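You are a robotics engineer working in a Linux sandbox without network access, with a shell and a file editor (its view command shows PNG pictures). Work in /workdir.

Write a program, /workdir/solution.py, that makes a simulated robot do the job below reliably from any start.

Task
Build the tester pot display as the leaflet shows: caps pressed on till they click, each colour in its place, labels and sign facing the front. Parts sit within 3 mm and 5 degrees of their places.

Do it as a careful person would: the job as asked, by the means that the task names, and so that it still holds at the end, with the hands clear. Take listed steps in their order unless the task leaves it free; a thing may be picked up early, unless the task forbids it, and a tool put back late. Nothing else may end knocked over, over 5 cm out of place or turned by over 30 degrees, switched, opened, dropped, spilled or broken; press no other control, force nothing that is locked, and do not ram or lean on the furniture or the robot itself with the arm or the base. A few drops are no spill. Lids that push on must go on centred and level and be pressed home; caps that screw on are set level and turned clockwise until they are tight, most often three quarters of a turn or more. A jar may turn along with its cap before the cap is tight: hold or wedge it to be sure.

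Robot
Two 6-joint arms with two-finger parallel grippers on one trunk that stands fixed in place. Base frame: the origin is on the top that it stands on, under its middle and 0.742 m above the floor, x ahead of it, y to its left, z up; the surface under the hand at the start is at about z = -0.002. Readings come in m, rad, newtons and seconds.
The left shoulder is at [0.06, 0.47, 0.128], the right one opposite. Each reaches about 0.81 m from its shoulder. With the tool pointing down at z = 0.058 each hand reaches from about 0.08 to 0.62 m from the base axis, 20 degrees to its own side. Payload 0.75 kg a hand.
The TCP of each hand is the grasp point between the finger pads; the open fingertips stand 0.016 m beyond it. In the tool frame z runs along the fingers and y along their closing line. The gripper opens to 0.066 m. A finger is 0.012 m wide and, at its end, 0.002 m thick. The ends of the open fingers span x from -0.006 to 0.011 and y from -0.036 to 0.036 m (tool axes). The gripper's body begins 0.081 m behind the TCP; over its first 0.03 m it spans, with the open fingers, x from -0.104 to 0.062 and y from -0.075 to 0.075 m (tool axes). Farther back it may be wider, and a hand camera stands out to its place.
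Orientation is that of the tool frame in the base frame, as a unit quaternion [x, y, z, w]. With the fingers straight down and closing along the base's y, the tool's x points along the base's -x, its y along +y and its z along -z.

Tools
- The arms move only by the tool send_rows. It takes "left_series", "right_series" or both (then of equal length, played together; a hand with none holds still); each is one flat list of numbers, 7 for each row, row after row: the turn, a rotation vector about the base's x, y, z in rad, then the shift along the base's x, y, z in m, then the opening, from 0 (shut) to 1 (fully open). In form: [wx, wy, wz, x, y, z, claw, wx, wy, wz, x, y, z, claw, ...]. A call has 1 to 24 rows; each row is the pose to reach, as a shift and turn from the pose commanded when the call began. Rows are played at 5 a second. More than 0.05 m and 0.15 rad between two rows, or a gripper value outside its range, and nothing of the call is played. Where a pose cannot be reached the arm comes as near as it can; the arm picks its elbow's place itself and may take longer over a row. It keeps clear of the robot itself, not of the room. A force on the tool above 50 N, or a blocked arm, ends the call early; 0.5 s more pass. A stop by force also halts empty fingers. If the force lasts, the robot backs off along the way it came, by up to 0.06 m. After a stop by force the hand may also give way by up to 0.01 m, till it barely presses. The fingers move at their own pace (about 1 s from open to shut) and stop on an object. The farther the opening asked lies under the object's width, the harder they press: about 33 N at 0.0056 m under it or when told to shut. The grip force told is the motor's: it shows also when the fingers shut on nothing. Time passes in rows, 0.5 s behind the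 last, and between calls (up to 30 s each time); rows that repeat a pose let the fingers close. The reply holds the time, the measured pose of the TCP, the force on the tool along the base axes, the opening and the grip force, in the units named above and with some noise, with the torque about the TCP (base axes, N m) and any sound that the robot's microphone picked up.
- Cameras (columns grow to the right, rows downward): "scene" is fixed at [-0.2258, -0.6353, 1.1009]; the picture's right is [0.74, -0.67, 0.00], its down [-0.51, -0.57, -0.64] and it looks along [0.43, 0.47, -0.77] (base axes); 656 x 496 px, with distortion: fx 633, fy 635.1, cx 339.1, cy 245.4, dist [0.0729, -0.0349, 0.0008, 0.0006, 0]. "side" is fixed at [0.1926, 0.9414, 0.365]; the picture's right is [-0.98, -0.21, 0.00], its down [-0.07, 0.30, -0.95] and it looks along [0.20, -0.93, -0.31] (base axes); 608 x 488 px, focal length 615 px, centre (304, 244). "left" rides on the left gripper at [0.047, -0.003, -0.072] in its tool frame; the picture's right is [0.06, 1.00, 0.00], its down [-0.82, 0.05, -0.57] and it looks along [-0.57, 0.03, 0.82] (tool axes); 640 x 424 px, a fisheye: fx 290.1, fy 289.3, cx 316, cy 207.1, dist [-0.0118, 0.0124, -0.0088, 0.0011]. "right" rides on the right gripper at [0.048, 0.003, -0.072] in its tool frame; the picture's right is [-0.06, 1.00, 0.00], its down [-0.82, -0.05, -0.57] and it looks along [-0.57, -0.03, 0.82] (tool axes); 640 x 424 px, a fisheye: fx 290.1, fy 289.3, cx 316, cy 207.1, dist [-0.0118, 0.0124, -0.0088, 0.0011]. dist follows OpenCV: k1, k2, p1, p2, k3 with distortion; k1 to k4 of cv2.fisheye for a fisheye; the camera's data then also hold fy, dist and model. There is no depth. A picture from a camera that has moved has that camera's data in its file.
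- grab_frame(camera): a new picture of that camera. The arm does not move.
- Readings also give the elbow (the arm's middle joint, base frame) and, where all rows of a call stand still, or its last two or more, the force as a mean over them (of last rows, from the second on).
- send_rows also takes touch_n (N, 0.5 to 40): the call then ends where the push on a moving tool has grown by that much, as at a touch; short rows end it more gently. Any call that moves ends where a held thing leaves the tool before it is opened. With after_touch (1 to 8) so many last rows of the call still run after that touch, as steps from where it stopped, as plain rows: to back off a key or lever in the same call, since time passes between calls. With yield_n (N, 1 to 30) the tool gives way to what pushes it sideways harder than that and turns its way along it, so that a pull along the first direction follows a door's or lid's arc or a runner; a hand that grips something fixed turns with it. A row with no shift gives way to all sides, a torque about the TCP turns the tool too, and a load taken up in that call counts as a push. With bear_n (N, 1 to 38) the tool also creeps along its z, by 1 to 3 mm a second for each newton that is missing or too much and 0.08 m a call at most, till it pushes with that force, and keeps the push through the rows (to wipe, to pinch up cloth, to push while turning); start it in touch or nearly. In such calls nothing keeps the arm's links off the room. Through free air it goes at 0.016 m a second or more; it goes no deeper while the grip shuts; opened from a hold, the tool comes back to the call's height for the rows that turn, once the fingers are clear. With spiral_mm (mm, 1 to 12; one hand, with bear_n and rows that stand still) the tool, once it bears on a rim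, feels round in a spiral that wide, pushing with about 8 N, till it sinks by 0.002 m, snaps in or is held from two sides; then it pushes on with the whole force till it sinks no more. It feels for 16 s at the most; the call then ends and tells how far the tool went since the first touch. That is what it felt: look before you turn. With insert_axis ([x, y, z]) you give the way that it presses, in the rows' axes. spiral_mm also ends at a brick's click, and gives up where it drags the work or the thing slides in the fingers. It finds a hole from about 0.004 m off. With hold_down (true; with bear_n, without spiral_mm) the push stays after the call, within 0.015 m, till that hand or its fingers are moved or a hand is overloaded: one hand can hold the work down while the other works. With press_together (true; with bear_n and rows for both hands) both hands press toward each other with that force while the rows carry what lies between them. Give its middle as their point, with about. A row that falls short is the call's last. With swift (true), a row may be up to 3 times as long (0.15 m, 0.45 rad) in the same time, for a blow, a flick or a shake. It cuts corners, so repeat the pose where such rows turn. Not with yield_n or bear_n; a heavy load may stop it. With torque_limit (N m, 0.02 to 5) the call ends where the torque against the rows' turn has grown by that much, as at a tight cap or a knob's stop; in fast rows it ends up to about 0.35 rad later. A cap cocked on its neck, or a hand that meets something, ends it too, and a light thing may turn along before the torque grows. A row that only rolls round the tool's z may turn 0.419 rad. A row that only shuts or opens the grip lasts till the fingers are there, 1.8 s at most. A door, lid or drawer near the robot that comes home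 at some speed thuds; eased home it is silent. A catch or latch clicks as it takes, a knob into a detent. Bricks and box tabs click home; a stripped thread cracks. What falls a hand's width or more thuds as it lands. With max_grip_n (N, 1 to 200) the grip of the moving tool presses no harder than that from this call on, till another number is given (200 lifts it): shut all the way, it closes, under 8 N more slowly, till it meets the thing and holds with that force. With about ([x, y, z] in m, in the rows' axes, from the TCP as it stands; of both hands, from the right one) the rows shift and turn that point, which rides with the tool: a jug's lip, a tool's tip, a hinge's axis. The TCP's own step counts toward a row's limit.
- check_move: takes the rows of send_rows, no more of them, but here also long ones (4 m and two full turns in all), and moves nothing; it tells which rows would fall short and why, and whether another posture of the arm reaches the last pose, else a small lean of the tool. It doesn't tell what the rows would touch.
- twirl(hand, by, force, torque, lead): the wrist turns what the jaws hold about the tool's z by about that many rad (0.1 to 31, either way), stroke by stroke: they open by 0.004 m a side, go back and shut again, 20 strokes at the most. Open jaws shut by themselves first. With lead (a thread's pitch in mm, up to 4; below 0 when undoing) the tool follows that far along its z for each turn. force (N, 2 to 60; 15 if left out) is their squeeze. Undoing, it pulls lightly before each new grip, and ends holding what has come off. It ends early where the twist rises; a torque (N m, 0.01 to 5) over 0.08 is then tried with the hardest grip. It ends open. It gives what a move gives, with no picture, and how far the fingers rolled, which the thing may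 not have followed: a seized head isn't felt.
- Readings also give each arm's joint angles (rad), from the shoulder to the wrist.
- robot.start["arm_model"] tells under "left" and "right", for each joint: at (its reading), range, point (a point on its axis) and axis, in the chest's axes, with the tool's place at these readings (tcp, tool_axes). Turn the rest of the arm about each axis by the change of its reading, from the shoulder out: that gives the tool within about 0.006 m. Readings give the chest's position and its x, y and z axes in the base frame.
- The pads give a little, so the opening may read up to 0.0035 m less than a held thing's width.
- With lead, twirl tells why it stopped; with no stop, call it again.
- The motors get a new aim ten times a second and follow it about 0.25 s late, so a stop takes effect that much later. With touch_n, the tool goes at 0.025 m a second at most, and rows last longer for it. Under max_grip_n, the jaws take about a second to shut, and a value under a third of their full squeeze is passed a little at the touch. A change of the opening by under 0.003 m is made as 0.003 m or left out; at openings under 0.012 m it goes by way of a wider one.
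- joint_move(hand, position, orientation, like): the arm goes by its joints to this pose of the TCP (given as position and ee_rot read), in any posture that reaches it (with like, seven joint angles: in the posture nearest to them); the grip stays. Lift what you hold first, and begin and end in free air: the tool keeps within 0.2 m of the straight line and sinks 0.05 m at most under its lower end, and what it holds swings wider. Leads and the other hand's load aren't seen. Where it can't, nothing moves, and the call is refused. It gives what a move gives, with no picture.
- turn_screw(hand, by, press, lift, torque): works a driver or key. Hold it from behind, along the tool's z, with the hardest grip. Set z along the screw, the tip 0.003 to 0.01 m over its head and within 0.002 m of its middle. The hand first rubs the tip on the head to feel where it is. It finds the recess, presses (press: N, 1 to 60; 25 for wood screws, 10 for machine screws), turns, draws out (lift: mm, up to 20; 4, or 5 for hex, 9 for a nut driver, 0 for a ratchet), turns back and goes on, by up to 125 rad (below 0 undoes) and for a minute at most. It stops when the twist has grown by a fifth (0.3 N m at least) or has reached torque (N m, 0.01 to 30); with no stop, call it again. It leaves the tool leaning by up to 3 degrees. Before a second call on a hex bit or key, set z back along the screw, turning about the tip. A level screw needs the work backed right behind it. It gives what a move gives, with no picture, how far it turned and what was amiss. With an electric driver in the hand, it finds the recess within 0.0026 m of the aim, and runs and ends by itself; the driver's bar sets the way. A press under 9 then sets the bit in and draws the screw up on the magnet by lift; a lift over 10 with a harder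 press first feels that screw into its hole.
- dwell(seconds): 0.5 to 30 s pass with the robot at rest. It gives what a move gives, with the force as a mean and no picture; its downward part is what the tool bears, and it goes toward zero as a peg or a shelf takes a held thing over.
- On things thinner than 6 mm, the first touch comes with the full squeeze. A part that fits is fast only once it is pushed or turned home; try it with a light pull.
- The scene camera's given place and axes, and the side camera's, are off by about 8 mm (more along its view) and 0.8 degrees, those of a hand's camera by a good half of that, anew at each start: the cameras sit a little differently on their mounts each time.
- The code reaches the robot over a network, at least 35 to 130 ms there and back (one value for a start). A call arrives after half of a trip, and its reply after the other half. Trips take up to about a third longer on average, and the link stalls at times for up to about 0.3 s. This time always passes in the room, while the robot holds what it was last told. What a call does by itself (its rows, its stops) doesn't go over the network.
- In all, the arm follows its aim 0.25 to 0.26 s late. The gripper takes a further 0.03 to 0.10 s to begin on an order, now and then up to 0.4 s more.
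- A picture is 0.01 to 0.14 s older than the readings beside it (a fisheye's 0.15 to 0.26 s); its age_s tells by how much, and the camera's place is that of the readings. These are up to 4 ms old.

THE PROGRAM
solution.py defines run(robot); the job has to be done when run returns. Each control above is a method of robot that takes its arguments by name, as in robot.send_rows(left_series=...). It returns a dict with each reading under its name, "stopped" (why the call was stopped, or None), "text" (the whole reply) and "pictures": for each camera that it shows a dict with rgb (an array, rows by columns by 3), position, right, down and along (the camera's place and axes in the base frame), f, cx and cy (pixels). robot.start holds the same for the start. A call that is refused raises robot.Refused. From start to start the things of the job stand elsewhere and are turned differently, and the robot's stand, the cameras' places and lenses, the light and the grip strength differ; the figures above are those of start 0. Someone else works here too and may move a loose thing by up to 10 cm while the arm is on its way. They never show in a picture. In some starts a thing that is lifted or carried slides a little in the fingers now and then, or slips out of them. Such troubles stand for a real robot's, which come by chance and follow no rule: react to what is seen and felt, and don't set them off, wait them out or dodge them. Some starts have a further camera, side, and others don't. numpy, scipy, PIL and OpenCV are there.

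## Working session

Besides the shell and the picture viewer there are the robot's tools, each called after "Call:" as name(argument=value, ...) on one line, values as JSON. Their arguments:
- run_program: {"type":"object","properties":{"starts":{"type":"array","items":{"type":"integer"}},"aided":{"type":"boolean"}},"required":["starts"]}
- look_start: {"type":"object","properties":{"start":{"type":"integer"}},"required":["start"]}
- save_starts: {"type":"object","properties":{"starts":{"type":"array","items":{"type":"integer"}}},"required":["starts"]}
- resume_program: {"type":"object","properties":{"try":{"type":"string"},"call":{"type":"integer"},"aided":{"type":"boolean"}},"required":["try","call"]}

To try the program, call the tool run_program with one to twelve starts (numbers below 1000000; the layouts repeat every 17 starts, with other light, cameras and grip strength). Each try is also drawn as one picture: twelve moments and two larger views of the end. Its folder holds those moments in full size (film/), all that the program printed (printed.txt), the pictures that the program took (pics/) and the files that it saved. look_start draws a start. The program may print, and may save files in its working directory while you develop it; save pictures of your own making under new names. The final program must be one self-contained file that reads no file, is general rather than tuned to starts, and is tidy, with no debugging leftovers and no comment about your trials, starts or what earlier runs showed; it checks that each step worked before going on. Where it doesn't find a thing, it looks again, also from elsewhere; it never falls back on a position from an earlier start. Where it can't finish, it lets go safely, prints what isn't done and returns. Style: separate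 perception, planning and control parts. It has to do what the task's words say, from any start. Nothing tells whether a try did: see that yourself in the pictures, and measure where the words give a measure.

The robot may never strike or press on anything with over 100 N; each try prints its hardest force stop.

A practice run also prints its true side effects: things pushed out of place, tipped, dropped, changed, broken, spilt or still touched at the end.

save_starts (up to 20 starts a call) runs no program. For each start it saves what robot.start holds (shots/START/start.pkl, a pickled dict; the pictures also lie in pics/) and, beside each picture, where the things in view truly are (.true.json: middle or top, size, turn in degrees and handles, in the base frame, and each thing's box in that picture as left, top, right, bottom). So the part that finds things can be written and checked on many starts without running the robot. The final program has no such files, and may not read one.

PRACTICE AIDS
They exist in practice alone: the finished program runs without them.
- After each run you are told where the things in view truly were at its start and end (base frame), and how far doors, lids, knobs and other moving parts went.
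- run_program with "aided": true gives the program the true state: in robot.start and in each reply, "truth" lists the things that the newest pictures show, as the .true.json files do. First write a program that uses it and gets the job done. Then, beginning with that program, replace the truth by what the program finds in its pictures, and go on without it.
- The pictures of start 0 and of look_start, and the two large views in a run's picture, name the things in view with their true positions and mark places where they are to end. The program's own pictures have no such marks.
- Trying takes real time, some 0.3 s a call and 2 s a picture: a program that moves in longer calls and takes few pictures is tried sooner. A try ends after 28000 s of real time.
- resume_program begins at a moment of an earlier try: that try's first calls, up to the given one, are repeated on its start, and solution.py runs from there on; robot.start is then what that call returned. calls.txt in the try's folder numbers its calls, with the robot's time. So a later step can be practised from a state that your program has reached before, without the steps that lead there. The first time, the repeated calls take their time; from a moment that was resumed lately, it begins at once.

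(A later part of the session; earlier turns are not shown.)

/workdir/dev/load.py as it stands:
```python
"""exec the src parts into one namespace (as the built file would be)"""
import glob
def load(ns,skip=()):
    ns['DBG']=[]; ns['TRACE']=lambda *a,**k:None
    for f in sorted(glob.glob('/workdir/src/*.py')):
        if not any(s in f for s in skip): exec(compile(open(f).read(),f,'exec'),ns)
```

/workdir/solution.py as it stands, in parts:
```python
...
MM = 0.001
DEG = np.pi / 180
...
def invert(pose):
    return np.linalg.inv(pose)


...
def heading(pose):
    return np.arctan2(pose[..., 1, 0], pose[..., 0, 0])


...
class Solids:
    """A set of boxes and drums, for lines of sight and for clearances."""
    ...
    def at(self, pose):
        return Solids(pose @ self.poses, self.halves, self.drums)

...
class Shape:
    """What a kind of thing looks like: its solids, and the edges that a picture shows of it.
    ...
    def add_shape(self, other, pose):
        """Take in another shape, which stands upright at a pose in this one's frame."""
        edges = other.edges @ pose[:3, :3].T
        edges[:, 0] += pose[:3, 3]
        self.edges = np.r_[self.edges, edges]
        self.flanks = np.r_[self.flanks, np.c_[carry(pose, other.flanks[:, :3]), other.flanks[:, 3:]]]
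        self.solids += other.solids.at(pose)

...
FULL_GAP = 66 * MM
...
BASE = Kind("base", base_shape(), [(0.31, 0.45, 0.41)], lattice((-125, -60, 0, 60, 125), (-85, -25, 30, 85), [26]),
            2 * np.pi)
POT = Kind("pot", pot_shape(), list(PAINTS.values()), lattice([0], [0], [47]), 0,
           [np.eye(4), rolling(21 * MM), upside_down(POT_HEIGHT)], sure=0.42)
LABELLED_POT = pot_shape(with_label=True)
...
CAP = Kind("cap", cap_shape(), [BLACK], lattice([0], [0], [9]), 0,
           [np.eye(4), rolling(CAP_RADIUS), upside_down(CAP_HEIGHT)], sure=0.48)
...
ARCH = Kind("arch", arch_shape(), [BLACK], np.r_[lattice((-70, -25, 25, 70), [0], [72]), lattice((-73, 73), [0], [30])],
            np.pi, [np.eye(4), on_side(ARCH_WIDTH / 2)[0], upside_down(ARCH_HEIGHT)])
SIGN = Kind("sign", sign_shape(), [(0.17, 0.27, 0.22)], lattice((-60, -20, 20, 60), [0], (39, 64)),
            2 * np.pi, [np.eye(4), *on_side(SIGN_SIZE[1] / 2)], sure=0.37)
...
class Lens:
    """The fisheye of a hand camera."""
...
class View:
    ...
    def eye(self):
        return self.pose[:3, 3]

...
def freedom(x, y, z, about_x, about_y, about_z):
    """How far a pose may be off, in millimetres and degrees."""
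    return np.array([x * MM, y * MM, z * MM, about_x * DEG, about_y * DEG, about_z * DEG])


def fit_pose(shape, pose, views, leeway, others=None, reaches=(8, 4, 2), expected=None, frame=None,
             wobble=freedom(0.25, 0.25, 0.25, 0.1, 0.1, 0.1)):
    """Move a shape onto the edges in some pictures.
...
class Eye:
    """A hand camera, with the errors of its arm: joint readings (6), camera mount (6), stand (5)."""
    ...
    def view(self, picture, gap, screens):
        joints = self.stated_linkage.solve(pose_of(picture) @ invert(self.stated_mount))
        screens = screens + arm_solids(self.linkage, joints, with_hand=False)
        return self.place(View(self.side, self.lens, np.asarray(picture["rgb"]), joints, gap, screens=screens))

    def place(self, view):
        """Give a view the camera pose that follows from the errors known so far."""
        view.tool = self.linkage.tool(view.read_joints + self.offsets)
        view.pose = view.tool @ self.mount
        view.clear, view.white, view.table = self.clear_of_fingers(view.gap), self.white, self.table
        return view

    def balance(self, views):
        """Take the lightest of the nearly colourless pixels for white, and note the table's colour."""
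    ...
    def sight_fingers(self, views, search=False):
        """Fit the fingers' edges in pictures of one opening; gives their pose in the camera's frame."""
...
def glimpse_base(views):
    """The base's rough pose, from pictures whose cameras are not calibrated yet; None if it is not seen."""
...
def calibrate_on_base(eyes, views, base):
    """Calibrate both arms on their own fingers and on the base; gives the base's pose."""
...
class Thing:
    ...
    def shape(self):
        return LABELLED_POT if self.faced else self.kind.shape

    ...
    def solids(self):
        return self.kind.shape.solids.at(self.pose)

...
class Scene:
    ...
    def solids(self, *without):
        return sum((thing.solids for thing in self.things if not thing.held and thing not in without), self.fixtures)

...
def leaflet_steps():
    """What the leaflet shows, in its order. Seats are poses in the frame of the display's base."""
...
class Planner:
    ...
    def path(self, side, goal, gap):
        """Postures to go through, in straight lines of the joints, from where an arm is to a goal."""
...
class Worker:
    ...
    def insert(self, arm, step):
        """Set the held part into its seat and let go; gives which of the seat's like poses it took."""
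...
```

```bash
cd /workdir && sed -n 1041,1222p solution.py; sed -n 2108,2162p solution.py; sed -n 2310,2360p solution.py
```

```text
# Perception: calibration of the arms and their cameras
# ======================================================================================

def pose_of(picture):
    axes = np.array([picture["right"], picture["down"], picture["along"]], float).T
    left, _, right = np.linalg.svd(axes)
    return make_pose(left @ right, picture["position"])


def tool_reading(reading, side):
    return make_pose(Rotation.from_quat(reading[side + "_ee_rot"]).as_matrix(), reading[side + "_position"])


class Eye:
    """A hand camera, with the errors of its arm: joint readings (6), camera mount (6), stand (5)."""

    STEADY = freedom(0.25, 0.1, 0.5, 0.1, 0.1, 0.2)
    LIKELY_ERRORS = np.r_[np.array([1, 1, 1, 2.5, 2.5, 2.5]) * DEG, freedom(4, 4, 7, 0.5, 0.5, 0.5),
                          freedom(4, 4, 2, 0.5, 0.5, 0)[:5]]

    def __init__(self, start, side):
        self.side, self.stated_linkage = side, Linkage(side)
        picture = start["pictures"][side]
        self.lens = Lens(picture)
        self.stated_mount, self.mounts_read = invert(tool_reading(start, side)) @ pose_of(picture), 1
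        self.errors = np.zeros(17)
        self.disc = np.uint8(self.lens.rays[..., 2] > np.cos(Lens.FIELD)) * 255
        self.masks = {}
        self.white, self.table = np.full(3, 220, np.float32), np.array(WOOD)

    @property
    def offsets(self):
        return self.errors[:6]

    @property
    def mount(self):
        return self.stated_mount @ from_twist(self.errors[6:12])

    @property
    def linkage(self):
        return Linkage(self.side, self.errors[12:])

    def clear_of_fingers(self, gap):
        key = (round(gap / MM), *np.round(self.errors[6:9] / MM))
        if key not in self.masks:
            self.masks = dict(list(self.masks.items())[-12:])
            self.masks[key] = self.disc.copy()
            for hull in finger_hulls(gap):
                self.masks[key][self.lens.covered(carry(invert(self.mount), hull), 0.014)] = 0
        return self.masks[key]

    def read_mount(self, picture, joints):
        """Average the camera's stated place on the hand over all pictures; each reading is rounded."""
        self.mounts_read += 1
        change = to_twist(invert(self.stated_linkage.tool(joints) @ self.stated_mount) @ pose_of(picture))
        self.stated_mount = self.stated_mount @ from_twist(change / self.mounts_read)

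    def view(self, picture, gap, screens):
        joints = self.stated_linkage.solve(pose_of(picture) @ invert(self.stated_mount))
        screens = screens + arm_solids(self.linkage, joints, with_hand=False)
        return self.place(View(self.side, self.lens, np.asarray(picture["rgb"]), joints, gap, screens=screens))

    def place(self, view):
        """Give a view the camera pose that follows from the errors known so far."""
        view.tool = self.linkage.tool(view.read_joints + self.offsets)
        view.pose = view.tool @ self.mount
        view.clear, view.white, view.table = self.clear_of_fingers(view.gap), self.white, self.table
        return view

    def balance(self, views):
        """Take the lightest of the nearly colourless pixels for white, and note the table's colour."""
        pixels = np.concatenate([view.rgb[::4, ::4][view.clear[::4, ::4] > 0] for view in views])
        pixels = pixels[(pixels.max(1) < 250) & (pixels.min(1) > 0.75 * pixels.max(1))]
        self.white = np.median(pixels[pixels.min(1) >= np.percentile(pixels.min(1), 85)], 0).astype(np.float32)
        points = lattice(range(120, 520, 15), range(-560, 560, 15), [0])
        pixels = np.concatenate([sample(view.rgb, view.project(points[view.shows(points)])) for view in views])
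        self.table = np.median(pixels, 0) / self.white

    def sight_fingers(self, views, search=False):
        """Fit the fingers' edges in pictures of one opening; gives their pose in the camera's frame."""
        mount, shape, pose = self.mount, finger_shape(views[0].gap), np.eye(4)
        close_ups = [View(self.side, self.lens, view.rgb, None, view.gap, mount, clear=self.disc) for view in views]
        if search:
            trials = shift(*grid((12 * MM, 2 * MM), (12 * MM, 2 * MM), (22 * MM, 2 * MM)))
            pose = trials[edge_scores(shape, trials, close_ups, blur=5, samples=60).argmax()]
        fit = fit_pose(shape, pose, close_ups, freedom(6, 6, 10, 0.6, 0.6, 0.6), reaches=(14, 8, 4, 2),
                       expected=np.eye(4), frame=mount, wobble=self.STEADY * np.sqrt(len(views)))
        if search:
            self.errors[6:12] = to_twist(invert(self.stated_mount) @ invert(fit.pose) @ mount)
        fit.pose = invert(mount) @ fit.pose
        return fit


def whitening(information):
    values, vectors = np.linalg.eigh(information)
    return np.sqrt(np.maximum(values, 0))[:, None] * vectors.T


def calibrate(eyes, finger_fits, base_fits, base):
    """Find the errors of both arms, and the base's pose, that explain what the cameras saw.

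    finger_fits holds (side, fit) and base_fits (view, fit), each fit in its camera's frame.
    """
    sightings = finger_fits + [(view.side, fit) for view, fit in base_fits]
    weights = np.array([whitening(fit.information) for _, fit in sightings])
    seen = invert(np.array([fit.pose for _, fit in sightings]))
    sides = np.array([side for side, _ in sightings])
    joints = np.array([view.read_joints for view, _ in base_fits])
    count = len(finger_fits)

    def residuals(values):
        expected = np.zeros_like(seen)
        for eye, errors in zip(eyes.values(), values[4:].reshape(2, -1)):
            eye.errors = errors.copy()
            in_tool = invert(eye.linkage.tool(joints + eye.offsets)) @ base @ shift(*values[:3]) @ turn(2, values[3])
            mine = sides == eye.side
            expected[mine] = invert(eye.mount) @ np.r_[np.tile(np.eye(4), (count, 1, 1)), in_tool][mine]
        miss = seen @ expected
        twists = np.c_[miss[:, :3, 3], Rotation.from_matrix(miss[:, :3, :3]).as_rotvec()]
        miss = np.einsum("nij,nj->ni", weights, twists)
        miss /= (1 + (miss ** 2).sum(1, keepdims=True) / 16) ** 0.3
        return np.r_[miss.ravel(), values[4:] / np.tile(Eye.LIKELY_ERRORS, 2)]

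    guess = np.concatenate([np.zeros(4)] + [eye.errors for eye in eyes.values()])
    values = least_squares(residuals, guess, x_scale=0.01, max_nfev=15).x
    residuals(values)
    return base @ shift(*values[:3]) @ turn(2, values[3])


def glimpse_base(views):
    """The base's rough pose, from pictures whose cameras are not calibrated yet; None if it is not seen."""
    spots, size = WORKSPACE.spots(5 * MM)
    agreement = colour_agreement(np.c_[spots, np.full(len(spots), 20 * MM)], views, BASE.colours).reshape(size)
    agreement = cv2.blur(agreement, (5, 5))
    patches = cv2.connectedComponents(np.uint8(agreement > 0.55 * agreement.max()))[1].ravel()
    patch = spots[patches == np.bincount(patches[patches > 0], minlength=1).argmax()]
    if not 0.5 < len(patch) * (5 * MM) ** 2 / (BASE_SIZE[0] * BASE_SIZE[1]) < 2:
        return None
    _, (length, width), angle = cv2.minAreaRect(np.float32(patch / MM))
    return shift(*patch.mean(0), -4 * MM) @ turn(2, (angle + 90 * (length < width)) * DEG)


def sight_base(base, view, wide):
    """Fit the base in one picture. A wide search tries it both ways round."""
    if wide:
        x, y, yaw = grid((48 * MM, 4 * MM), (48 * MM, 4 * MM), (12 * DEG, 2 * DEG))
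        trials = base @ shift(x, y) @ turn(2, yaw)
        hues = colour_agreement(carry(trials, BASE.probes).reshape(-1, 3), [view], BASE.colours).reshape(len(x), -1)
        base = trials[(edge_scores(BASE.shape, trials, [view], 4, samples=80) * hues.mean(1)).argmax()]
        fits = [fit_pose(BASE.shape, base @ turn(2, half), [view], freedom(20, 20, 10, 3, 3, 3), reaches=(10, 6, 3, 2))
                for half in (0, np.pi)]
        return max(fits, key=lambda fit: fit.support)
    return fit_pose(BASE.shape, base, [view], freedom(10, 10, 6, 2, 2, 2), reaches=(6, 3, 2))


def calibrate_on_base(eyes, views, base):
    """Calibrate both arms on their own fingers and on the base; gives the base's pose."""
    finger_fits = []
    for side, eye in eyes.items():
        for opened in (True, False):
            group = [view for view in views if view.side == side and (view.gap > 50 * MM) == opened]
            finger_fits.append((side, eye.sight_fingers(group[::len(group) // 6 + 1])))
    for stage in range(4):
        fits = []
        for view in views:
            eyes[view.side].place(view)
            outline = carry(base, BASE.shape.outline(carry(invert(base), view.eye))[0])
            if view.shows(outline).sum() >= 120 and np.linalg.norm(view.eye - base[:3, 3]) < 0.42:
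                fits.append((view, sight_base(base, view, wide=stage < 2)))
        fits = [(view, fit) for view, fit in fits if fit.support > 0.55]
        if sum(fit.support * np.cos(heading(fit.pose) - heading(base)) for _, fit in fits) < 0:
            base = base @ turn(2, np.pi)
        fits = [(view, replace(fit, pose=invert(view.pose) @ fit.pose)) for view, fit in fits
                if np.cos(heading(fit.pose) - heading(base)) > 0]
        if min(sum(view.side == side for view, _ in fits) for side in eyes) < 1 + stage:
            raise Setback("the base is not seen well enough to calibrate on it")
        base = calibrate(eyes, finger_fits, fits, base)
    for view in views:
        eyes[view.side].place(view)
    return base


# Control: one arm
# ======================================================================================

class Arm:
    """Moves one arm along joint paths, making up for its calibration errors and joint friction."""

    ROWS_PER_CALL = 24
    LEAST_MOVES = np.array([0.8, 1, 1, 2, 2, 2]) / 1000
    COMPLIANCE = 1 / np.array([150, 250, 350, 50, 150, 50])

    def __init__(self, robot, side):
        self.robot, self.side = robot, side
        self.eye = Eye(robot.start, side)
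        self.stated = self.eye.stated_linkage
        self.home = self.stated.solve(hand_pose(0.24, 0.5 * self.stated.sign, 0.25, 0.15 * self.stated.sign))
        self.held = self.hold = self.read_joints = self.gap = self.force = None
        self.parked, self.opening, self.clicks = False, 1.0, 0
        self.overshoots = np.zeros((3, 6))
        self.note(robot.start)
        self.aim = self.read_joints

    # ---- what the arm reports

    def note(self, reading):
        self.read_joints = self.stated.solve(tool_reading(reading, self.side))
        self.gap = reading[self.side + "_finger_gap"]
        self.force = np.array(reading[self.side + "_contact_force"])
        self.clicks += any(sound in str(reading.get("heard")) for sound in ("snap", "click"))

    @property
    def linkage(self):
        return self.eye.linkage

    @property
    def joints(self):
        return self.read_joints + self.eye.offsets

    @property
    def tool(self):
        return self.linkage.tool(self.joints)

    def grips(self, thing):
        return -4.5 * MM < self.gap - GRIPS[thing.kind].width < 2 * MM and self.gap > 0.8 * MM

    def look(self, screens):
        """A picture, taken once the arm has come to rest."""
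        self.note(self.robot.dwell(seconds=0.5))
        picture = self.robot.grab_frame(camera=self.side)["pictures"][self.side]
        self.eye.read_mount(picture, self.read_joints)
        view = self.eye.view(picture, self.gap, screens)
        self.read_joints = view.read_joints
        return view

    # ---- commands

# Control: looking, picking and placing
# ======================================================================================

class Worker:
    """The skills of the two arms. One arm works at a time, while the other waits at its home posture."""

    PROBES = ((0, 0), (0, 0), (0, 1), (0, -1), (1, 0), (-1, 0), (0, 1.8), (0, -1.8))

    def __init__(self, robot):
        self.arms = {side: Arm(robot, side) for side in OTHER_SIDE}
        self.scene = Scene()
        self.planner = Planner(self.scene, self.arms)
        self.spotter_error = np.eye(4)

    def other(self, arm):
        return self.arms[OTHER_SIDE[arm.side]]

    def look(self, arm):
        other = self.other(arm)
        return arm.look(arm_solids(other.linkage, other.joints))

    # ---- moving

    def travel(self, arm, joints, gap=None):
        self.park(self.other(arm))
        self.go(arm, joints, gap)

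    def go(self, arm, joints, gap=None):
        vias = self.planner.path(arm.side, joints, max(arm.gap, gap or 0))
        arm.opening = arm.opening if gap is None else gap / FULL_GAP
        arm.follow(vias)
        if gap is not None and abs(arm.gap - gap) > 3 * MM:
            arm.set_gap(gap)

    def park(self, arm):
        if not arm.parked:
            self.go(arm, arm.home)
            arm.parked = True

    def back_off(self, arm):
        arm.line_to(arm.tool @ shift(z=-Planner.BACK_OFF))

    def inspect(self, points, distance, normals=None, count=1, without=(), earlier=()):
        """Pictures of some points, from different directions."""
        views = list(earlier)
        for _ in range(count):
            side, joints = self.planner.viewpoint(points, distance, normals, views, without)
            self.travel(self.arms[side], joints, FULL_GAP)
            views.append(self.look(self.arms[side]))
        return views
```

```bash
cd /workdir && sed -n 1224,1347p solution.py | grep -n -E "class |def |: .* = |^    [a-z_]+: " | head -60; cat > dev/meas.py <<'EOF'
"""meas.py RUNDIR...: measure the finished display in the try's last pictures (works for clean builds)"""
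import os; os.environ['OMP_NUM_THREADS']=os.environ['OPENBLAS_NUM_THREADS']='1'
import sys,glob,json; sys.path.insert(0,'/workdir/dev')
from load import load; load(globals()); cv2.setNumThreads(1)
np.set_printoptions(precision=1,suppress=True,linewidth=220)
import pickle
start=pickle.load(open('/workdir/shots/1000/start.pkl','rb'))
def pic(f):
    P=json.load(open(f)); P['rgb']=cv2.imread(f[:-4]+'png')[...,::-1].copy(); return P
for d in sys.argv[1:]:
    F=sorted([f for f in glob.glob(d+'/pics/*.json') if 'true' not in f and ('left' in f or 'right' in f) and not os.path.basename(f).startswith('000')],key=lambda f:int(os.path.basename(f).split('_')[0]))
    side=lambda f:'left' if 'left' in os.path.basename(f) else 'right'
    eyes={s:Eye(start,s) for s in ('left','right')}
    for s in eyes: eyes[s].lens=Lens(pic(next(f for f in F if side(f)==s))); eyes[s].disc=np.uint8(eyes[s].lens.rays[...,2]>np.cos(Lens.FIELD))*255
    views=[eyes[side(f)].view(pic(f),20*MM if i in(36,37,42,43) else FULL_GAP,Solids()) for i,f in enumerate(F[:44])]
    for s,e in eyes.items():
        seen=[v for v in views[:32] if v.side==s]; e.balance(seen); e.sight_fingers(seen[:5],search=True)
    for v in views: eyes[v.side].place(v)
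    base=calibrate_on_base(eyes,views,glimpse_base(views[:32]))
    steps=leaflet_steps(); shape=Shape(); shape.add_shape(BASE.shape,np.eye(4)); pots=Solids()
    for st in steps:
        if st.kind is POT: pots+=POT.shape.solids.at(base@st.seat)
        elif st.kind not in (ARCH,SIGN): shape.add_shape(st.kind.shape,st.seat)
    V=[]
    for f in F[-24:]:
        v=eyes[side(f)].view(pic(f),FULL_GAP,Solids())
        if np.linalg.norm(v.eye-base[:3,3])>.42: continue
        fit=fit_pose(shape,base,[v],freedom(4,4,4,1,1,1),pots,(12,6,3,2))
        if fit.support>.5 and fit.amount>100: v.pose=base@invert(fit.pose)@v.pose; V.append(v)
    def rest(me):
        o=Solids()
        for st in steps:
            if st is not me: o+=st.kind.shape.solids.at(base@st.seat)
        return o
    b=fit_pose(BASE.shape,base,V,freedom(2,2,.3,.05,.05,1),rest(None),(4,2)).pose
    out=[]
    for st in steps:
        if st.kind in (POT,CAP) or 'shelf' in st.name:
            seat=b@st.seat; o=rest(st)+BASE.shape.solids.at(b)
            fit=fit_pose(LABELLED_POT if st.kind is POT else st.kind.shape,seat,V,freedom(3,3,1,.2,.2,5),o,(8,4,2,2))
            e=invert(seat)@fit.pose
            out.append('%s %.1f(%.1f,%.1f,%.1f)%s'%(st.name[:4],np.linalg.norm(e[:2,3])/MM,*e[:3,3]/MM,' %.0f°'%(heading(e)/DEG) if st.kind is POT else ''))
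    print(d.split('_')[-1],len(V),' | '.join(out),flush=True)
EOF
(timeout 550 python dev/meas.py runs/048_start10[0-5] > /tmp/m1.txt 2>&1 & timeout 550 python dev/meas.py runs/048_start10[6-9] runs/048_start11? > /tmp/m2.txt 2>&1; wait); cat /tmp/m1.txt /tmp/m2.txt
```

```text
5:class Thing:
7:    kind: Kind
8:    pose: np.ndarray
9:    name: str
10:    faced: bool = False
11:    held: bool = False
12:    origin: np.ndarray = None
13:    seat: np.ndarray = None
14:    checked: bool = True
17:    def shape(self):
21:    def solids(self):
25:    def middle(self):
29:    def upright(self):
33:class Missing(Setback):
36:    def __init__(self, thing):
41:def unspun(kind, pose, before):
46:def end_for_end(kind, pose):
50:def rolled_level(kind, pose):
55:def paint_at(points, views):
63:def creaminess(pot, views, others, heights, painted):
81:def read_label(pot, views, others):
90:class Scene:
103:    def __init__(self):
112:    def seated(self):
116:    def loose(self):
119:    def of(self, kind):
122:    def solids(self, *without):
start100 10 red 1.4(0.6,1.2,-0.2) -1° | oran 0.7(-0.6,-0.2,-0.0) 1° | yell 0.6(-0.6,-0.1,-0.1) 1° | gree 1.1(-0.9,-0.6,-0.2) -1° | long 0.7(-0.6,-0.5,0.0) | cap 0.4(-0.4,-0.1,0.5) | cap 0.3(-0.3,-0.1,0.3) | teal 0.8(-0.8,-0.2,-0.1) -0° | blue 1.3(-0.3,-1.3,-0.3) -1° | purp 1.8(-1.0,-1.5,-0.3) 1° | shor 0.9(-0.9,-0.3,0.2) | pink 1.2(-1.1,-0.4,-0.0) -1° | grey 1.3(-0.8,-1.0,-0.3) -2°
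start101 15 red 0.5(0.3,-0.4,-0.3) -1° | oran 0.1(-0.1,-0.1,-0.1) -0° | yell 0.3(-0.2,0.1,0.1) -0° | gree 0.6(-0.6,-0.1,-0.3) 1° | long 0.2(-0.1,0.2,0.1) | cap 0.5(-0.3,0.4,0.6) | cap 0.2(-0.2,0.0,0.2) | teal 0.6(-0.6,0.2,-0.5) 0° | blue 0.6(0.1,0.6,-0.4) -0° | purp 0.8(-0.3,-0.8,-0.2) -0° | shor 0.1(-0.1,0.1,0.2) | pink 0.4(0.3,-0.2,0.0) -1° | grey 0.2(0.1,-0.2,-0.1) 0°
start102 15 red 0.5(-0.5,0.0,-0.2) 0° | oran 0.9(0.7,0.6,-0.2) -0° | yell 0.5(0.1,0.5,-0.2) 1° | gree 0.9(-0.8,0.3,-0.4) 1° | long 0.5(-0.5,0.0,0.1) | cap 0.5(-0.0,0.5,0.5) | cap 0.2(-0.1,0.2,0.5) | teal 0.7(0.2,0.6,-0.2) -2° | blue 1.3(0.8,-1.0,-0.2) -0° | purp 1.4(-0.1,-1.4,-0.3) -1° | shor 0.3(-0.3,-0.1,0.0) | pink 1.0(-0.4,-0.9,-0.4) 0° | grey 1.4(-1.2,-0.7,-0.4) 0°
start103 19 red 0.3(0.0,-0.3,-0.4) -2° | oran 0.3(0.3,0.1,-0.2) -0° | yell 0.7(0.7,0.2,-0.3) -0° | gree 0.6(-0.6,-0.0,-0.4) 2° | long 0.4(0.3,-0.3,0.1) | cap 0.2(0.1,0.1,0.5) | cap 0.3(0.2,0.3,0.3) | teal 0.7(-0.7,-0.1,-0.4) -1° | blue 0.7(0.5,-0.5,-0.4) 1° | purp 1.4(1.4,-0.1,-0.3) 0° | shor 0.3(-0.1,-0.2,0.1) | pink 0.5(-0.5,-0.1,-0.0) 1° | grey 0.6(0.1,-0.6,-0.3) 1°
start104 10 red 0.5(-0.5,0.1,-0.5) 1° | oran 0.4(0.4,0.2,-0.3) -0° | yell 0.4(0.0,-0.4,-0.3) 1° | gree 0.3(0.1,-0.3,-0.5) -1° | long 0.6(0.6,0.0,-0.2) | cap 0.3(0.2,0.2,0.3) | cap 0.4(0.3,0.2,0.4) | teal 0.7(0.6,-0.3,-0.4) 1° | blue 1.1(0.4,1.0,-0.5) 0° | purp 2.0(2.0,0.1,-0.4) 1° | shor 0.9(0.8,0.3,0.1) | pink 0.3(-0.1,-0.3,-0.0) -1° | grey 0.8(0.8,-0.2,-0.0) 1°
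start105 18 red 0.6(0.0,-0.6,-0.2) -2° | oran 0.8(-0.8,-0.1,-0.0) 1° | yell 0.6(-0.0,0.6,-0.1) -1° | gree 0.7(-0.5,0.5,-0.4) -1° | long 0.6(-0.6,0.1,0.2) | cap 0.5(-0.5,0.2,0.4) | cap 0.5(-0.4,0.1,0.4) | teal 1.1(-1.1,-0.3,-0.3) -2° | blue 1.4(-1.3,-0.5,-0.3) -1° | purp 0.9(-0.1,-0.9,-0.3) -2° | shor 0.4(-0.4,0.1,0.2) | pink 0.5(-0.4,-0.4,0.0) 0° | grey 0.3(0.3,-0.0,-0.2) -1°
start106 11 red 0.4(0.4,0.1,-0.2) -0° | oran 0.4(-0.4,-0.2,0.1) -0° | yell 0.8(-0.1,0.8,0.1) 1° | gree 1.3(-0.8,1.0,-0.4) 1° | long 0.5(0.1,-0.5,-0.1) | cap 0.2(-0.0,0.2,0.6) | cap 0.3(-0.3,0.1,0.4) | teal 0.8(0.7,-0.1,-0.4) -0° | blue 1.4(-0.2,-1.4,-0.5) -0° | purp 2.5(1.1,-2.3,-0.5) -0° | shor 0.5(-0.1,0.4,0.1) | pink 1.5(-1.3,-0.7,-0.1) -0° | grey 0.2(-0.2,-0.1,-0.4) 0°
start107 13 red 0.2(0.1,0.2,-0.2) -0° | oran 1.1(-0.8,0.8,-0.2) -0° | yell 0.3(0.0,-0.3,-0.1) 0° | gree 0.9(-0.8,0.4,-0.3) -1° | long 0.6(0.5,0.3,0.1) | cap 0.2(0.2,0.1,0.3) | cap 0.8(0.6,0.4,0.3) | teal 0.2(0.0,0.2,-0.4) -0° | blue 0.6(0.6,-0.1,-0.4) -0° | purp 1.6(0.9,1.3,-0.4) -1° | shor 0.2(0.2,0.1,0.2) | pink 1.2(-0.9,0.9,0.1) -0° | grey 0.4(0.1,-0.4,-0.2) 0°
start108 13 red 0.7(-0.7,0.2,-0.4) 1° | oran 0.9(-0.9,0.3,-0.4) -0° | yell 0.8(-0.5,0.7,-0.1) -0° | gree 1.6(-1.5,0.5,-0.6) -0° | long 0.9(0.9,-0.2,0.1) | cap 0.5(0.2,0.5,0.3) | cap 0.3(0.1,0.3,0.4) | teal 1.8(1.6,-0.7,-0.4) 0° | blue 2.4(1.7,-1.7,-0.5) 1° | purp 0.5(-0.5,-0.2,-0.4) 0° | shor 0.6(0.6,0.3,-0.1) | pink 0.1(-0.1,0.0,-0.5) 0° | grey 0.8(0.7,-0.5,-0.2) 0°
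start109 15 red 0.8(-0.4,0.6,-0.3) -1° | oran 0.6(-0.3,-0.5,-0.2) -1° | yell 0.1(0.0,0.1,-0.2) -0° | gree 0.6(-0.0,-0.6,-0.3) 0° | long 0.3(-0.0,-0.3,-0.1) | cap 0.1(0.1,-0.0,0.3) | cap 0.3(-0.0,-0.3,0.5) | teal 0.9(0.8,-0.4,-0.4) -0° | blue 1.0(-0.1,-0.9,-0.3) -1° | purp 1.1(0.5,-1.0,-0.4) -0° | shor 0.3(-0.0,-0.3,-0.0) | pink 0.1(-0.1,-0.1,-0.2) -1° | grey 1.0(-0.0,-1.0,-0.2) -1°
start110 14 red 0.4(-0.3,-0.2,-0.5) -0° | oran 1.5(0.7,-1.3,-0.4) 1° | yell 1.3(0.8,1.0,-0.2) 1° | gree 0.5(-0.5,0.2,-0.2) 0° | long 0.8(0.8,-0.3,-0.0) | cap 0.6(0.0,0.6,-0.1) | cap 0.3(0.3,-0.1,0.5) | teal 0.6(-0.0,-0.6,-0.4) -1° | blue 1.1(1.1,0.1,-0.5) -0° | purp 1.8(0.6,-1.7,-0.3) -1° | shor 0.6(0.5,-0.2,-0.2) | pink 0.7(0.1,-0.7,-0.5) -0° | grey 1.0(1.0,-0.2,-0.7) -0°
start111 13 red 0.7(0.4,-0.6,-0.3) 0° | oran 0.3(-0.1,-0.2,-0.2) 1° | yell 0.3(0.2,0.3,-0.1) -0° | gree 0.6(0.3,0.6,-0.3) -6° | long 0.2(0.0,0.2,0.1) | cap 0.3(-0.2,0.2,0.5) | cap 0.8(-0.4,0.7,0.2) | teal 0.9(0.3,0.9,-0.3) -2° | blue 1.7(-0.6,1.6,-0.3) -1° | purp 0.5(-0.5,-0.1,-0.2) 0° | shor 0.3(-0.3,0.1,0.2) | pink 0.6(-0.4,0.5,0.2) -1° | grey 1.2(0.1,1.2,-0.4) -0°
```

```bash
cd /workdir && cat dev/hooks.py; cat dev/rep.py; grep -n -A22 "STEP purple" runs/040_start50/trace.txt | cut -c1-200 | tail -40; sed -n 2265,2308p solution.py; sed -n 2361,2434p solution.py
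```

```text
"""exec'd at the end of the dev build: tracing, snapshots, resume"""
import pickle as _pk, time as _time, io as _io, os as _os
np.set_printoptions(linewidth=220,suppress=True,precision=1,floatmode='fixed')
DBG=[]; UNITS=freedom(1,1,1,1,1,1); _S=dict(n=0,truth=None,clock=0,job=None,looks=[],log=None,T=None)
def _fmt(a):
    if isinstance(a,np.ndarray): return '['+' '.join('%.1f'%x for x in a.ravel())+']'
    if isinstance(a,tuple): return '('+' '.join('%.2f'%x if isinstance(x,(float,np.floating)) else str(x) for x in a)+')'
    return str(a)
def TRACE(*a,thing=None):
    if _S['log'] is None: _S['log']=open('trace.txt','w',buffering=1)
    _S['log'].write('%d %.0fs '%(_S['n'],_S['clock'])+' '.join(map(_fmt,a))+'\n')
_KINDS={k.name:k for k in [BASE,POT,CAP,ARCH,SIGN,RACK,CUP,LEAFLET,*POSTS.values(),*SHELVES.values()]}
class _P(_pk.Pickler):
    def persistent_id(s,o):
        if isinstance(o,Kind): return ('kind',o.name)
        if isinstance(o,type) and globals().get(o.__name__) is o: return ('class',o.__name__)
        if isinstance(o,_Proxy): return ('robot',0)
        if type(o).__name__=='method': return ('big',0)
        if isinstance(o,Lens): return ('lens',[s for s,a in _S['job'].arms.items() if a.eye.lens is o][0])
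        if isinstance(o,np.ndarray) and o.size>100000: return ('big',0)
def _load(f,robot=None,lenses=None):
    class U(_pk.Unpickler):
        def persistent_load(s,p): return _KINDS[p[1]] if p[0]=='kind' else globals()[p[1]] if p[0]=='class' else robot if p[0]=='robot' else lenses[p[1]] if p[0]=='lens' else None
    job=U(open(f,'rb')).load()
    for a in job.arms.values():
        a.eye.__dict__.setdefault('table',np.array([.75,.62,.47])); a.eye.masks={}; a.eye.disc=np.uint8(a.eye.lens.rays[...,2]>np.cos(Lens.FIELD))*255
    return job
def SNAPSHOT(job,tag='step'):
    _os.makedirs('snap',exist_ok=True)
    with open('snap/%s%04d.pkl'%(tag,_S['n']),'wb') as f: _P(f).dump(job)
    if tag=='step': TRACE('snapshot cpu %.0f'%_time.process_time())
def RESTORE(job):
    if RESUME:
        f='/workdir/runs/%s/snap/step%04d.pkl'%RESUME
        job=_load(f if _os.path.exists(f) else f.replace('/step','/look'),job.arms['left'].robot,{s:a.eye.lens for s,a in job.arms.items()}); _S['n']=RESUME[1]
        fresh=leaflet_steps(); job.placed={fresh[job.steps.index(k)]:v for k,v in job.placed.items()}; job.steps=fresh; job.tries=Counter()
    _S['job']=job; return job
class _Proxy:
    def __init__(s,r):
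        s._r=r; s.start=dict(r.start); s.Refused=r.Refused
        if RESUME:
            import json
            f='/workdir/runs/%s/lenses.pkl'%RESUME[0]
            P=_pk.load(open(f,'rb')) if _os.path.exists(f) else _pk.load(open('/workdir/shots/%s/start.pkl'%RESUME[0].split('start')[1],'rb'))['pictures']
            s.start['pictures']={h:dict(P[h],rgb=np.zeros((424,640,3),np.uint8)) for h in('left','right')}
        _pk.dump({h:{k:v for k,v in s.start['pictures'][h].items() if k!='rgb'} for h in('left','right')},open('lenses.pkl','wb'))
    def __getattr__(s,k):
        def f(**a):
            _S['n']+=1; r=getattr(s._r,k)(**a); _S['clock']=r.get('clock',_S['clock'])
            extra=[l for l in r['text'].split('\n') if l.strip() and not l.startswith(('left_','right_','chest','clock','left joints allow','right joints allow','stops so far'))]
            if extra and (k!='grab_frame' or _S.get('verbose')): TRACE('    >',k,' | '.join(extra)[:300])
            if _S.get('verbose'): print(_S['n'],k,sorted(set(r)-_S.setdefault('keys',set()))); _S['keys']|=set(r)
            if k=='grab_frame':
                if r.get('truth'): _S['looks'].append((_S['n'],r['truth']))
                if _S['job'].scene.base is not None: SNAPSHOT(_S['job'],'look')
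            else:
                _S['last']=r
            return r
        return f
_run=run
def run(robot):
    try: _run(_Proxy(robot))
    finally:
        _pk.dump((robot.start.get('truth'),_S['looks']),open('truth.pkl','wb')); print('cpu %.0f'%_time.process_time())
"""load look snapshots of a run"""
from pt import *
import json,glob,os
RESUME=None
exec(open('/workdir/dev/hooks.py').read()); TRACE=lambda *a,**k:None
import pt as _pt; _pt._fmt=fmt=_fmt; _pt.UNITS=UNITS
DBG=credit.__globals__["DBG"]
np.set_printoptions(linewidth=200,suppress=True,precision=2,floatmode='maxprec')
_L={}
def allpics(run): return sorted([f for f in glob.glob(f'/workdir/runs/{run}/pics/*.json') if 'true' not in f and ('left' in f or 'right' in f)],key=lambda f:int(os.path.basename(f).split('_')[0]))
def readpic(f):
    P=json.load(open(f)); P['rgb']=cv2.imread(f[:-4]+'png')[...,::-1].copy(); return f.split('_')[-1][:-5],P
def pic(run,n):
    L=looks(run); return readpic(allpics(run)[L.index(n)-len(L)])
def lenses(run):
    if run not in _L: _L[run]={s:Lens(readpic(([f for f in allpics(run) if s in f] or [f'/workdir/start0/pics/000_{s}.json'])[0])[1]) for s in('left','right')}
    return _L[run]
def snap(run,n,tag='look'): return _load(f'/workdir/runs/{run}/snap/{tag}{n:04d}.pkl',None,lenses(run))
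def getlook(run,n,job=None):
    j=snap(run,n); side,P=pic(run,n); a=j.arms[side]; o=j.other(a)
    return j,a,a.eye.view(P,a.gap,arm_solids(o.linkage,o.joints))
def looks(run): return sorted(int(f[-8:-4]) for f in glob.glob(f'/workdir/runs/{run}/snap/look*.pkl'))
def overlay(j,v,things=None,s=2):
    im=None
    for t in things if things is not None else j.scene.things:
        a=[a for a in j.arms.values() if a.held is t]; pose=(v.tool if a[0].side==v.side else a[0].tool)@invert(a[0].hold) if a else t.pose
        im=draw(v,t.shape,pose,j.scene.solids(t),im,s,(255,0,255) if a else (255,0,0))
    return im if im is not None else cv2.resize((255*(v.rgb/255.)**.7).astype(np.uint8),None,fx=s,fy=s)
def steps(run): return sorted(int(f[-8:-4]) for f in glob.glob(f'/workdir/runs/{run}/snap/step*.pkl'))
def survey_views(run):
    L=looks(run); j=snap(run,L[0]) if L else snap(run,steps(run)[0],'step'); F=allpics(run); N=36 if int(run[:3])<34 else 44; F=F[:len(F)-len(L)][-N:]; V=[]
    for i,f in enumerate(F):
        side,P=readpic(f); a=j.arms[side]; o=j.other(a)
        V.append(a.eye.view(P,.02 if N-i in(8,7,2,1) else .066,arm_solids(o.linkage,o.home)))
    for a in j.arms.values():
        a.eye.balance([v for v in V if v.side==a.side]); [a.eye.place(v) for v in V if v.side==a.side]
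    return j,V
def truth(run): return pickle.load(open(f'/workdir/runs/{run}/truth.pkl','rb'))
if __name__=='__main__':
    run=sys.argv[1]; bare=sys.argv[2]=='b'; ns=list(map(int,sys.argv[3:])); ims=[]; s=2 if len(ns)<=1 else 1
    for n in ns:
        j,a,v=getlook(run,n); ims.append(overlay(j,v,[] if bare else None,s)[::-1,::-1].copy())
    show(ims,min(2,len(ims)))
242:637 865s STEP purple left 0.0   tilt 0
243-642 874s   track purple score 0.73 (0.81 0.66 0.63) moved [0.3 1.1 -0.1 0.2 -0.3 0.0]
244-646 878s   track purple score 0.62 (0.74 0.59 0.44) moved [-0.1 0.0 0.3 -0.1 0.3 0.0]
245-648 881s   gap 40.0 hold off [-0.9 -1.0 2.4 0.0 0.4 -0.0]
246-655 895s   display 0.83 198 [0.0 0.8 -0.4 -0.5 0.0 -0.0] [0.3 0.3 0.3]
247-655 895s   support 0.92 58 [0.2 0.4 0.4 -0.0 0.0 0.1]
248-655 895s   held 0.78 0.77 56 [0.2 -0.0 -0.5 0.3 -0.5 0.0] [0.2 -0.0 -0.5 0.3 -0.5 0.0] 
249-659 899s   display 0.79 183 [0.2 0.3 -0.3 -0.4 0.0 -0.0] [0.3 0.3 0.3]
250-659 899s   support 0.91 52 [0.2 0.5 0.4 0.0 -0.0 0.1]
251-659 899s   held 0.75 0.75 56 [-0.1 -0.0 -0.0 0.3 0.4 0.0] [-0.1 -0.0 -0.0 0.3 0.4 0.0] 
252-660 900s   lower [0.3 -0.2 12.0] [1.2]
253-661 900s   lower [0.3 -0.3 5.3] [1.3]
254-662 901s   lower [0.4 -0.3 0.3] [6.5]
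255-664 902s   held 0.73 0.72 56 [0.3 -0.0 -0.3 -0.1 0.4 -0.0] [0.4 -0.0 -0.4 -0.1 0.4 -0.0] 
256-664 902s   height [0.4]
257-670 909s   display 0.83 238 [-0.2 0.8 -0.2 -0.5 0.1 0.0] [0.3 0.3 0.3]
258-670 909s   misfit purple 0.84 45 [0.3 -0.0 0.3 0.5 0.6 -0.0] 1.1
259-670 909s snapshot cpu 58
260-682 925s   display 0.79 899 [0.2 0.5 0.6 -0.1 -0.0 -0.0] [0.2 0.2 0.2]
261-682 925s   misfit teal 0.85 177 [-0.1 0.1 -0.6 -0.2 0.3 0.0] 0.8
262-682 925s   misfit blue 0.87 193 [-0.3 0.5 -0.6 0.0 0.1 -0.0] 0.8
263-682 925s   misfit purple 0.83 149 [0.6 -0.5 -0.4 -0.2 0.1 0.0] 0.9
264-682 925s   label teal (teal 45.73 7.54) 3 2.2 sd 0.53
    # ---- short moves

    def creep(self, tool, points, free=True, level=None):
        """One short move that takes some points of the tool to their places, above all sideways.

        `level` is where the tool ought to be at its present height, if not right over its goal.
        In free air, what each joint then misses tells how far its friction differs from what was expected.
        """
        before, now = self.joints, self.tool
        if level is None:
            level = shift(z=(carry(now, points) - carry(tool, points))[:, 2].mean()) @ tool
        jacobians = [self.linkage.jacobian(before, point) for point in points]
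        slopes = np.vstack([jacobian[:3] for jacobian in jacobians] + [jacobians[0][3:], np.eye(6)])
        aside = (carry(level, points) - carry(now, points)).ravel()
        misses = np.r_[aside, to_twist(level @ invert(now))[3:], np.zeros(6)]
        stride = max(0.004, 4 * np.abs(aside).max())
        scales = np.r_[np.tile([0.4 * MM, 0.4 * MM, 1.5 * MM], len(points)), [0.008] * 3, [stride] * 6]
        move = np.linalg.lstsq(slopes / scales[:, None], misses / scales, rcond=None)[0]
        move += self.linkage.solve(tool) - self.linkage.solve(level)
        if np.abs(move).max() > 0.25:
            raise Setback(f"the {self.side} arm is too far from where it should be")
        ways = self.ways(move)
        self.jump(self.aim_for(before + move, ways))
        if free:
            self.overshoots[ways, np.arange(6)] += 0.35 * np.clip(self.joints - before - move, -0.005, 0.005)
            self.overshoots *= 0.95

    def bear_down(self, point, spot, most):
        """Press a point of the tool down on a spot, harder and harder, until something clicks; then ease off."""
        aims, clicks, idle = [self.aim], self.clicks, self.force[2]
        while self.clicks == clicks and self.force[2] - idle < most and len(aims) < 20:
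            miss = spot - carry(self.tool, point)
            if miss[2] > 4 * MM or np.linalg.norm(miss[:2]) > 5 * MM:
                break
            jacobian = self.linkage.jacobian(self.joints, point)
            step = -4.0 * jacobian[2] * self.COMPLIANCE
            step[[0, 3, 4]] += 0.7 * np.linalg.lstsq(jacobian[:2, [0, 3, 4]], miss[:2], rcond=0.05)[0]
            aims.append(self.aim + step)
            self.jump(aims[-1])
        for aim in aims[:-2:2][::-1]:
            self.jump(aim)
        return self.clicks > clicks


    # ---- picking

    def track(self, arm, thing, span):
        fit, _ = self.scene.resight(thing, [self.look(arm)], span)
        if fit.support < 0.42:
            raise Missing(thing)
        thing.pose = fit.pose

    def take_hold(self, arm, thing, hold):
        """From right behind a hold, go in and close the fingers; where that fails, come back."""
        gap = arm.gap
        self.track(arm, thing, 12 * MM)
        try:
            arm.line_to(thing.pose @ hold @ shift(z=-4 * MM))
            self.track(arm, thing, 4 * MM)
            for _ in range(3):
                arm.creep(thing.pose @ hold, PADS[None])
                if np.linalg.norm(carry(arm.tool, PADS) - carry(thing.pose @ hold, PADS)) < 1.3 * MM:
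                    break
            arm.set_gap(0)
            if not arm.grips(thing):
                raise Missing(thing)
        except Setback:
            arm.set_gap(gap)
            self.back_off(arm)
            raise
        strayed = to_twist(invert(thing.pose @ hold @ shift(*PADS)) @ arm.tool @ shift(*PADS))
        strayed *= [1, 0, 1, 0.5, 1, 1 if thing.kind.period == 0 else 0.5]
        arm.held, arm.hold = thing, GRIPS[thing.kind].settled(hold @ shift(*PADS) @ from_twist(strayed) @ shift(*-PADS))
        thing.held, thing.seat = True, None

    def pick(self, arm, thing, hold):
        behind = arm.linkage.solve(thing.pose @ hold @ shift(z=-Planner.BACK_OFF))
        self.travel(arm, behind, self.planner.opening(arm.side, thing, hold))
        self.take_hold(arm, thing, hold)
        thing.origin = thing.pose
        arm.line_to(shift(z=Planner.RISE) @ arm.tool)

    def shove(self, thing):
        """Push a thing into the open with the shut fingertips; it then has to be looked for."""
        side, start, end = self.planner.shoving(thing)
        arm = self.arms[side]
        self.travel(arm, arm.linkage.solve(start @ shift(z=-Planner.BACK_OFF)), 0.0)
        arm.line_to(start, 0.04)
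        arm.line_to(end, 0.025)
        self.back_off(arm)
        thing.pose = end @ invert(start) @ thing.pose
        self.scene.lose(thing)

    def watch(self, arm):
        """Pictures of a held thing: by its own hand's camera, and by the other's if that stands by."""
        views = [self.look(each) for each in (arm, self.other(arm)) if each is arm or not each.parked]
        if not arm.grips(arm.held):
            raise Setback(f"the {arm.held.name} has left the fingers")
        return views

    def check_hold(self, arm, views):
        """See how the held thing sits in the fingers."""
        for view in views[1:]:
            view.pose = self.spotter_error @ view.pose
        arm.held.pose = self.scene.sight_held(arm.held, GRIPS[arm.held.kind].settled(arm.hold), *views)
        arm.hold = invert(arm.held.pose) @ views[0].tool

    def hand_over(self, giver, place, hold):
        thing, taker = giver.held, self.other(giver)
        self.travel(giver, giver.linkage.solve(place @ giver.hold))
        self.check_hold(giver, self.watch(giver))
        behind = taker.linkage.solve(thing.pose @ hold @ shift(z=-Planner.BACK_OFF))
        self.go(taker, behind, GRIPS[thing.kind].open_gap)
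        self.take_hold(taker, thing, hold)
        giver.held = None
        giver.set_gap(GRIPS[thing.kind].open_gap)
        self.back_off(giver)
```

```bash
cd /workdir && (timeout 550 python dev/meas.py runs/040_start4? runs/040_start5[0-3] > /tmp/m3.txt 2>&1 & timeout 550 python dev/meas.py runs/040_start5[4-9] > /tmp/m4.txt 2>&1; wait); cat /tmp/m3.txt /tmp/m4.txt | awk -F'|' '{split($1,a," "); print a[1], $5,$8,$9,$10,$12,$13}'; ls runs/040_start50/snap | head -5; ls runs/040_start50/snap | wc -l
```

```text
start48  long 0.2(-0.2,-0.1,0.1)   teal 1.3(-1.1,-0.7,-0.1) 1°   blue 0.9(0.1,-0.9,-0.2) -0°   purp 0.6(0.5,-0.3,-0.2) -0°   pink 1.9(-1.7,0.9,-0.1) 1°   grey 1.5(-1.5,0.1,-0.4) -2°
start49  long 0.5(0.5,0.1,0.1)   teal 1.1(1.0,0.4,-0.5) -0°   blue 1.7(1.4,0.9,-0.4) -0°   purp 1.2(1.2,-0.0,-0.3) -3°   pink 0.3(-0.3,-0.1,-0.1) 0°   grey 0.8(0.7,0.5,-0.2) -0°
start50  long 0.5(0.0,0.5,0.3)   teal 0.6(-0.3,0.5,-0.6) 2°   blue 1.0(-0.7,0.7,-0.5) -1°   purp 0.8(0.7,0.3,-0.6) -2°   pink 2.0(1.1,1.6,-0.0) -1°   grey 1.0(0.9,0.4,0.1) -1°
start51  long 0.2(0.1,0.2,0.0)   teal 0.5(0.3,-0.4,-0.5) -1°   blue 0.5(0.4,0.1,-0.4) -0°   purp 0.2(0.0,-0.2,-0.5) 0°   pink 0.7(0.1,0.7,0.1) -0°   grey 0.2(-0.0,0.2,-0.3) -0°
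start52  long 0.6(-0.4,-0.4,0.0)   teal 1.0(-0.2,-1.0,-0.5) 0°   blue 0.6(0.0,-0.6,-0.3) 0°   purp 0.6(0.0,-0.6,-0.3) 1°   pink 0.9(-0.3,-0.8,-0.0) 1°   grey 1.0(0.8,-0.6,-0.3) 1°
start53  long 0.6(0.6,0.1,0.1)   teal 0.3(0.3,-0.1,-0.5) 0°   blue 0.5(0.2,0.5,-0.5) 1°   purp 1.7(0.9,1.4,-0.4) 1°   pink 1.2(0.7,-0.9,-0.3) -1°   grey 1.0(0.9,0.3,-0.4) 1°
start54  long 0.5(-0.2,0.4,-0.0)   teal 0.1(-0.1,0.0,-0.3) -1°   blue 1.4(1.3,-0.5,-0.3) -1°   purp 0.1(-0.1,-0.1,-0.3) -1°   pink 1.2(0.9,-0.8,0.1) -1°   grey 1.2(0.0,1.1,0.5) -0°
start55  long 0.7(-0.2,0.7,0.2)   teal 0.6(-0.4,0.5,-0.5) 0°   blue 0.9(-0.6,0.7,-0.3) -0°   purp 1.3(0.1,1.3,-0.3) 0°   pink 1.4(-1.4,0.5,0.1) 0°   grey 1.3(0.6,-1.2,-0.1) 2°
start56  long 0.6(0.5,-0.3,0.2)   teal 1.2(0.9,-0.8,-0.3) 1°   blue 0.9(0.8,-0.3,-0.3) 1°   purp 1.1(0.4,1.0,-0.3) 1°   pink 0.7(-0.4,0.6,-0.5) 2°   grey 1.0(1.0,-0.0,-0.6) -0°
start57  long 0.7(0.6,0.4,-0.2)   teal 0.4(0.4,0.0,-0.5) -1°   blue 1.1(0.9,0.6,-0.5) 0°   purp 0.7(0.6,0.4,-0.5) 1°   pink 0.6(-0.3,0.5,-0.5) 0°   grey 1.6(-1.0,-1.3,-0.4) -0°
start58  long 0.1(-0.1,-0.0,0.2)   teal 1.1(0.7,-0.8,-0.3) 1°   blue 0.5(0.2,0.5,-0.2) 1°   purp 1.3(1.2,0.7,-0.1) -1°   pink 0.5(-0.3,-0.4,-0.6) -0°   grey 0.5(0.4,0.3,-1.1) -0°
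start59  long 0.4(0.0,0.4,-0.1)   teal 0.9(0.1,0.9,-0.5) 0°   blue 0.4(0.2,0.3,-0.5) -0°   purp 0.9(-0.3,0.9,-0.5) -0°   pink 0.6(0.4,0.5,-0.1) -1°   grey 0.8(0.8,0.1,-0.2) -0°
look0205.pkl
look0209.pkl
look0218.pkl
look0222.pkl
look0228.pkl
156
```

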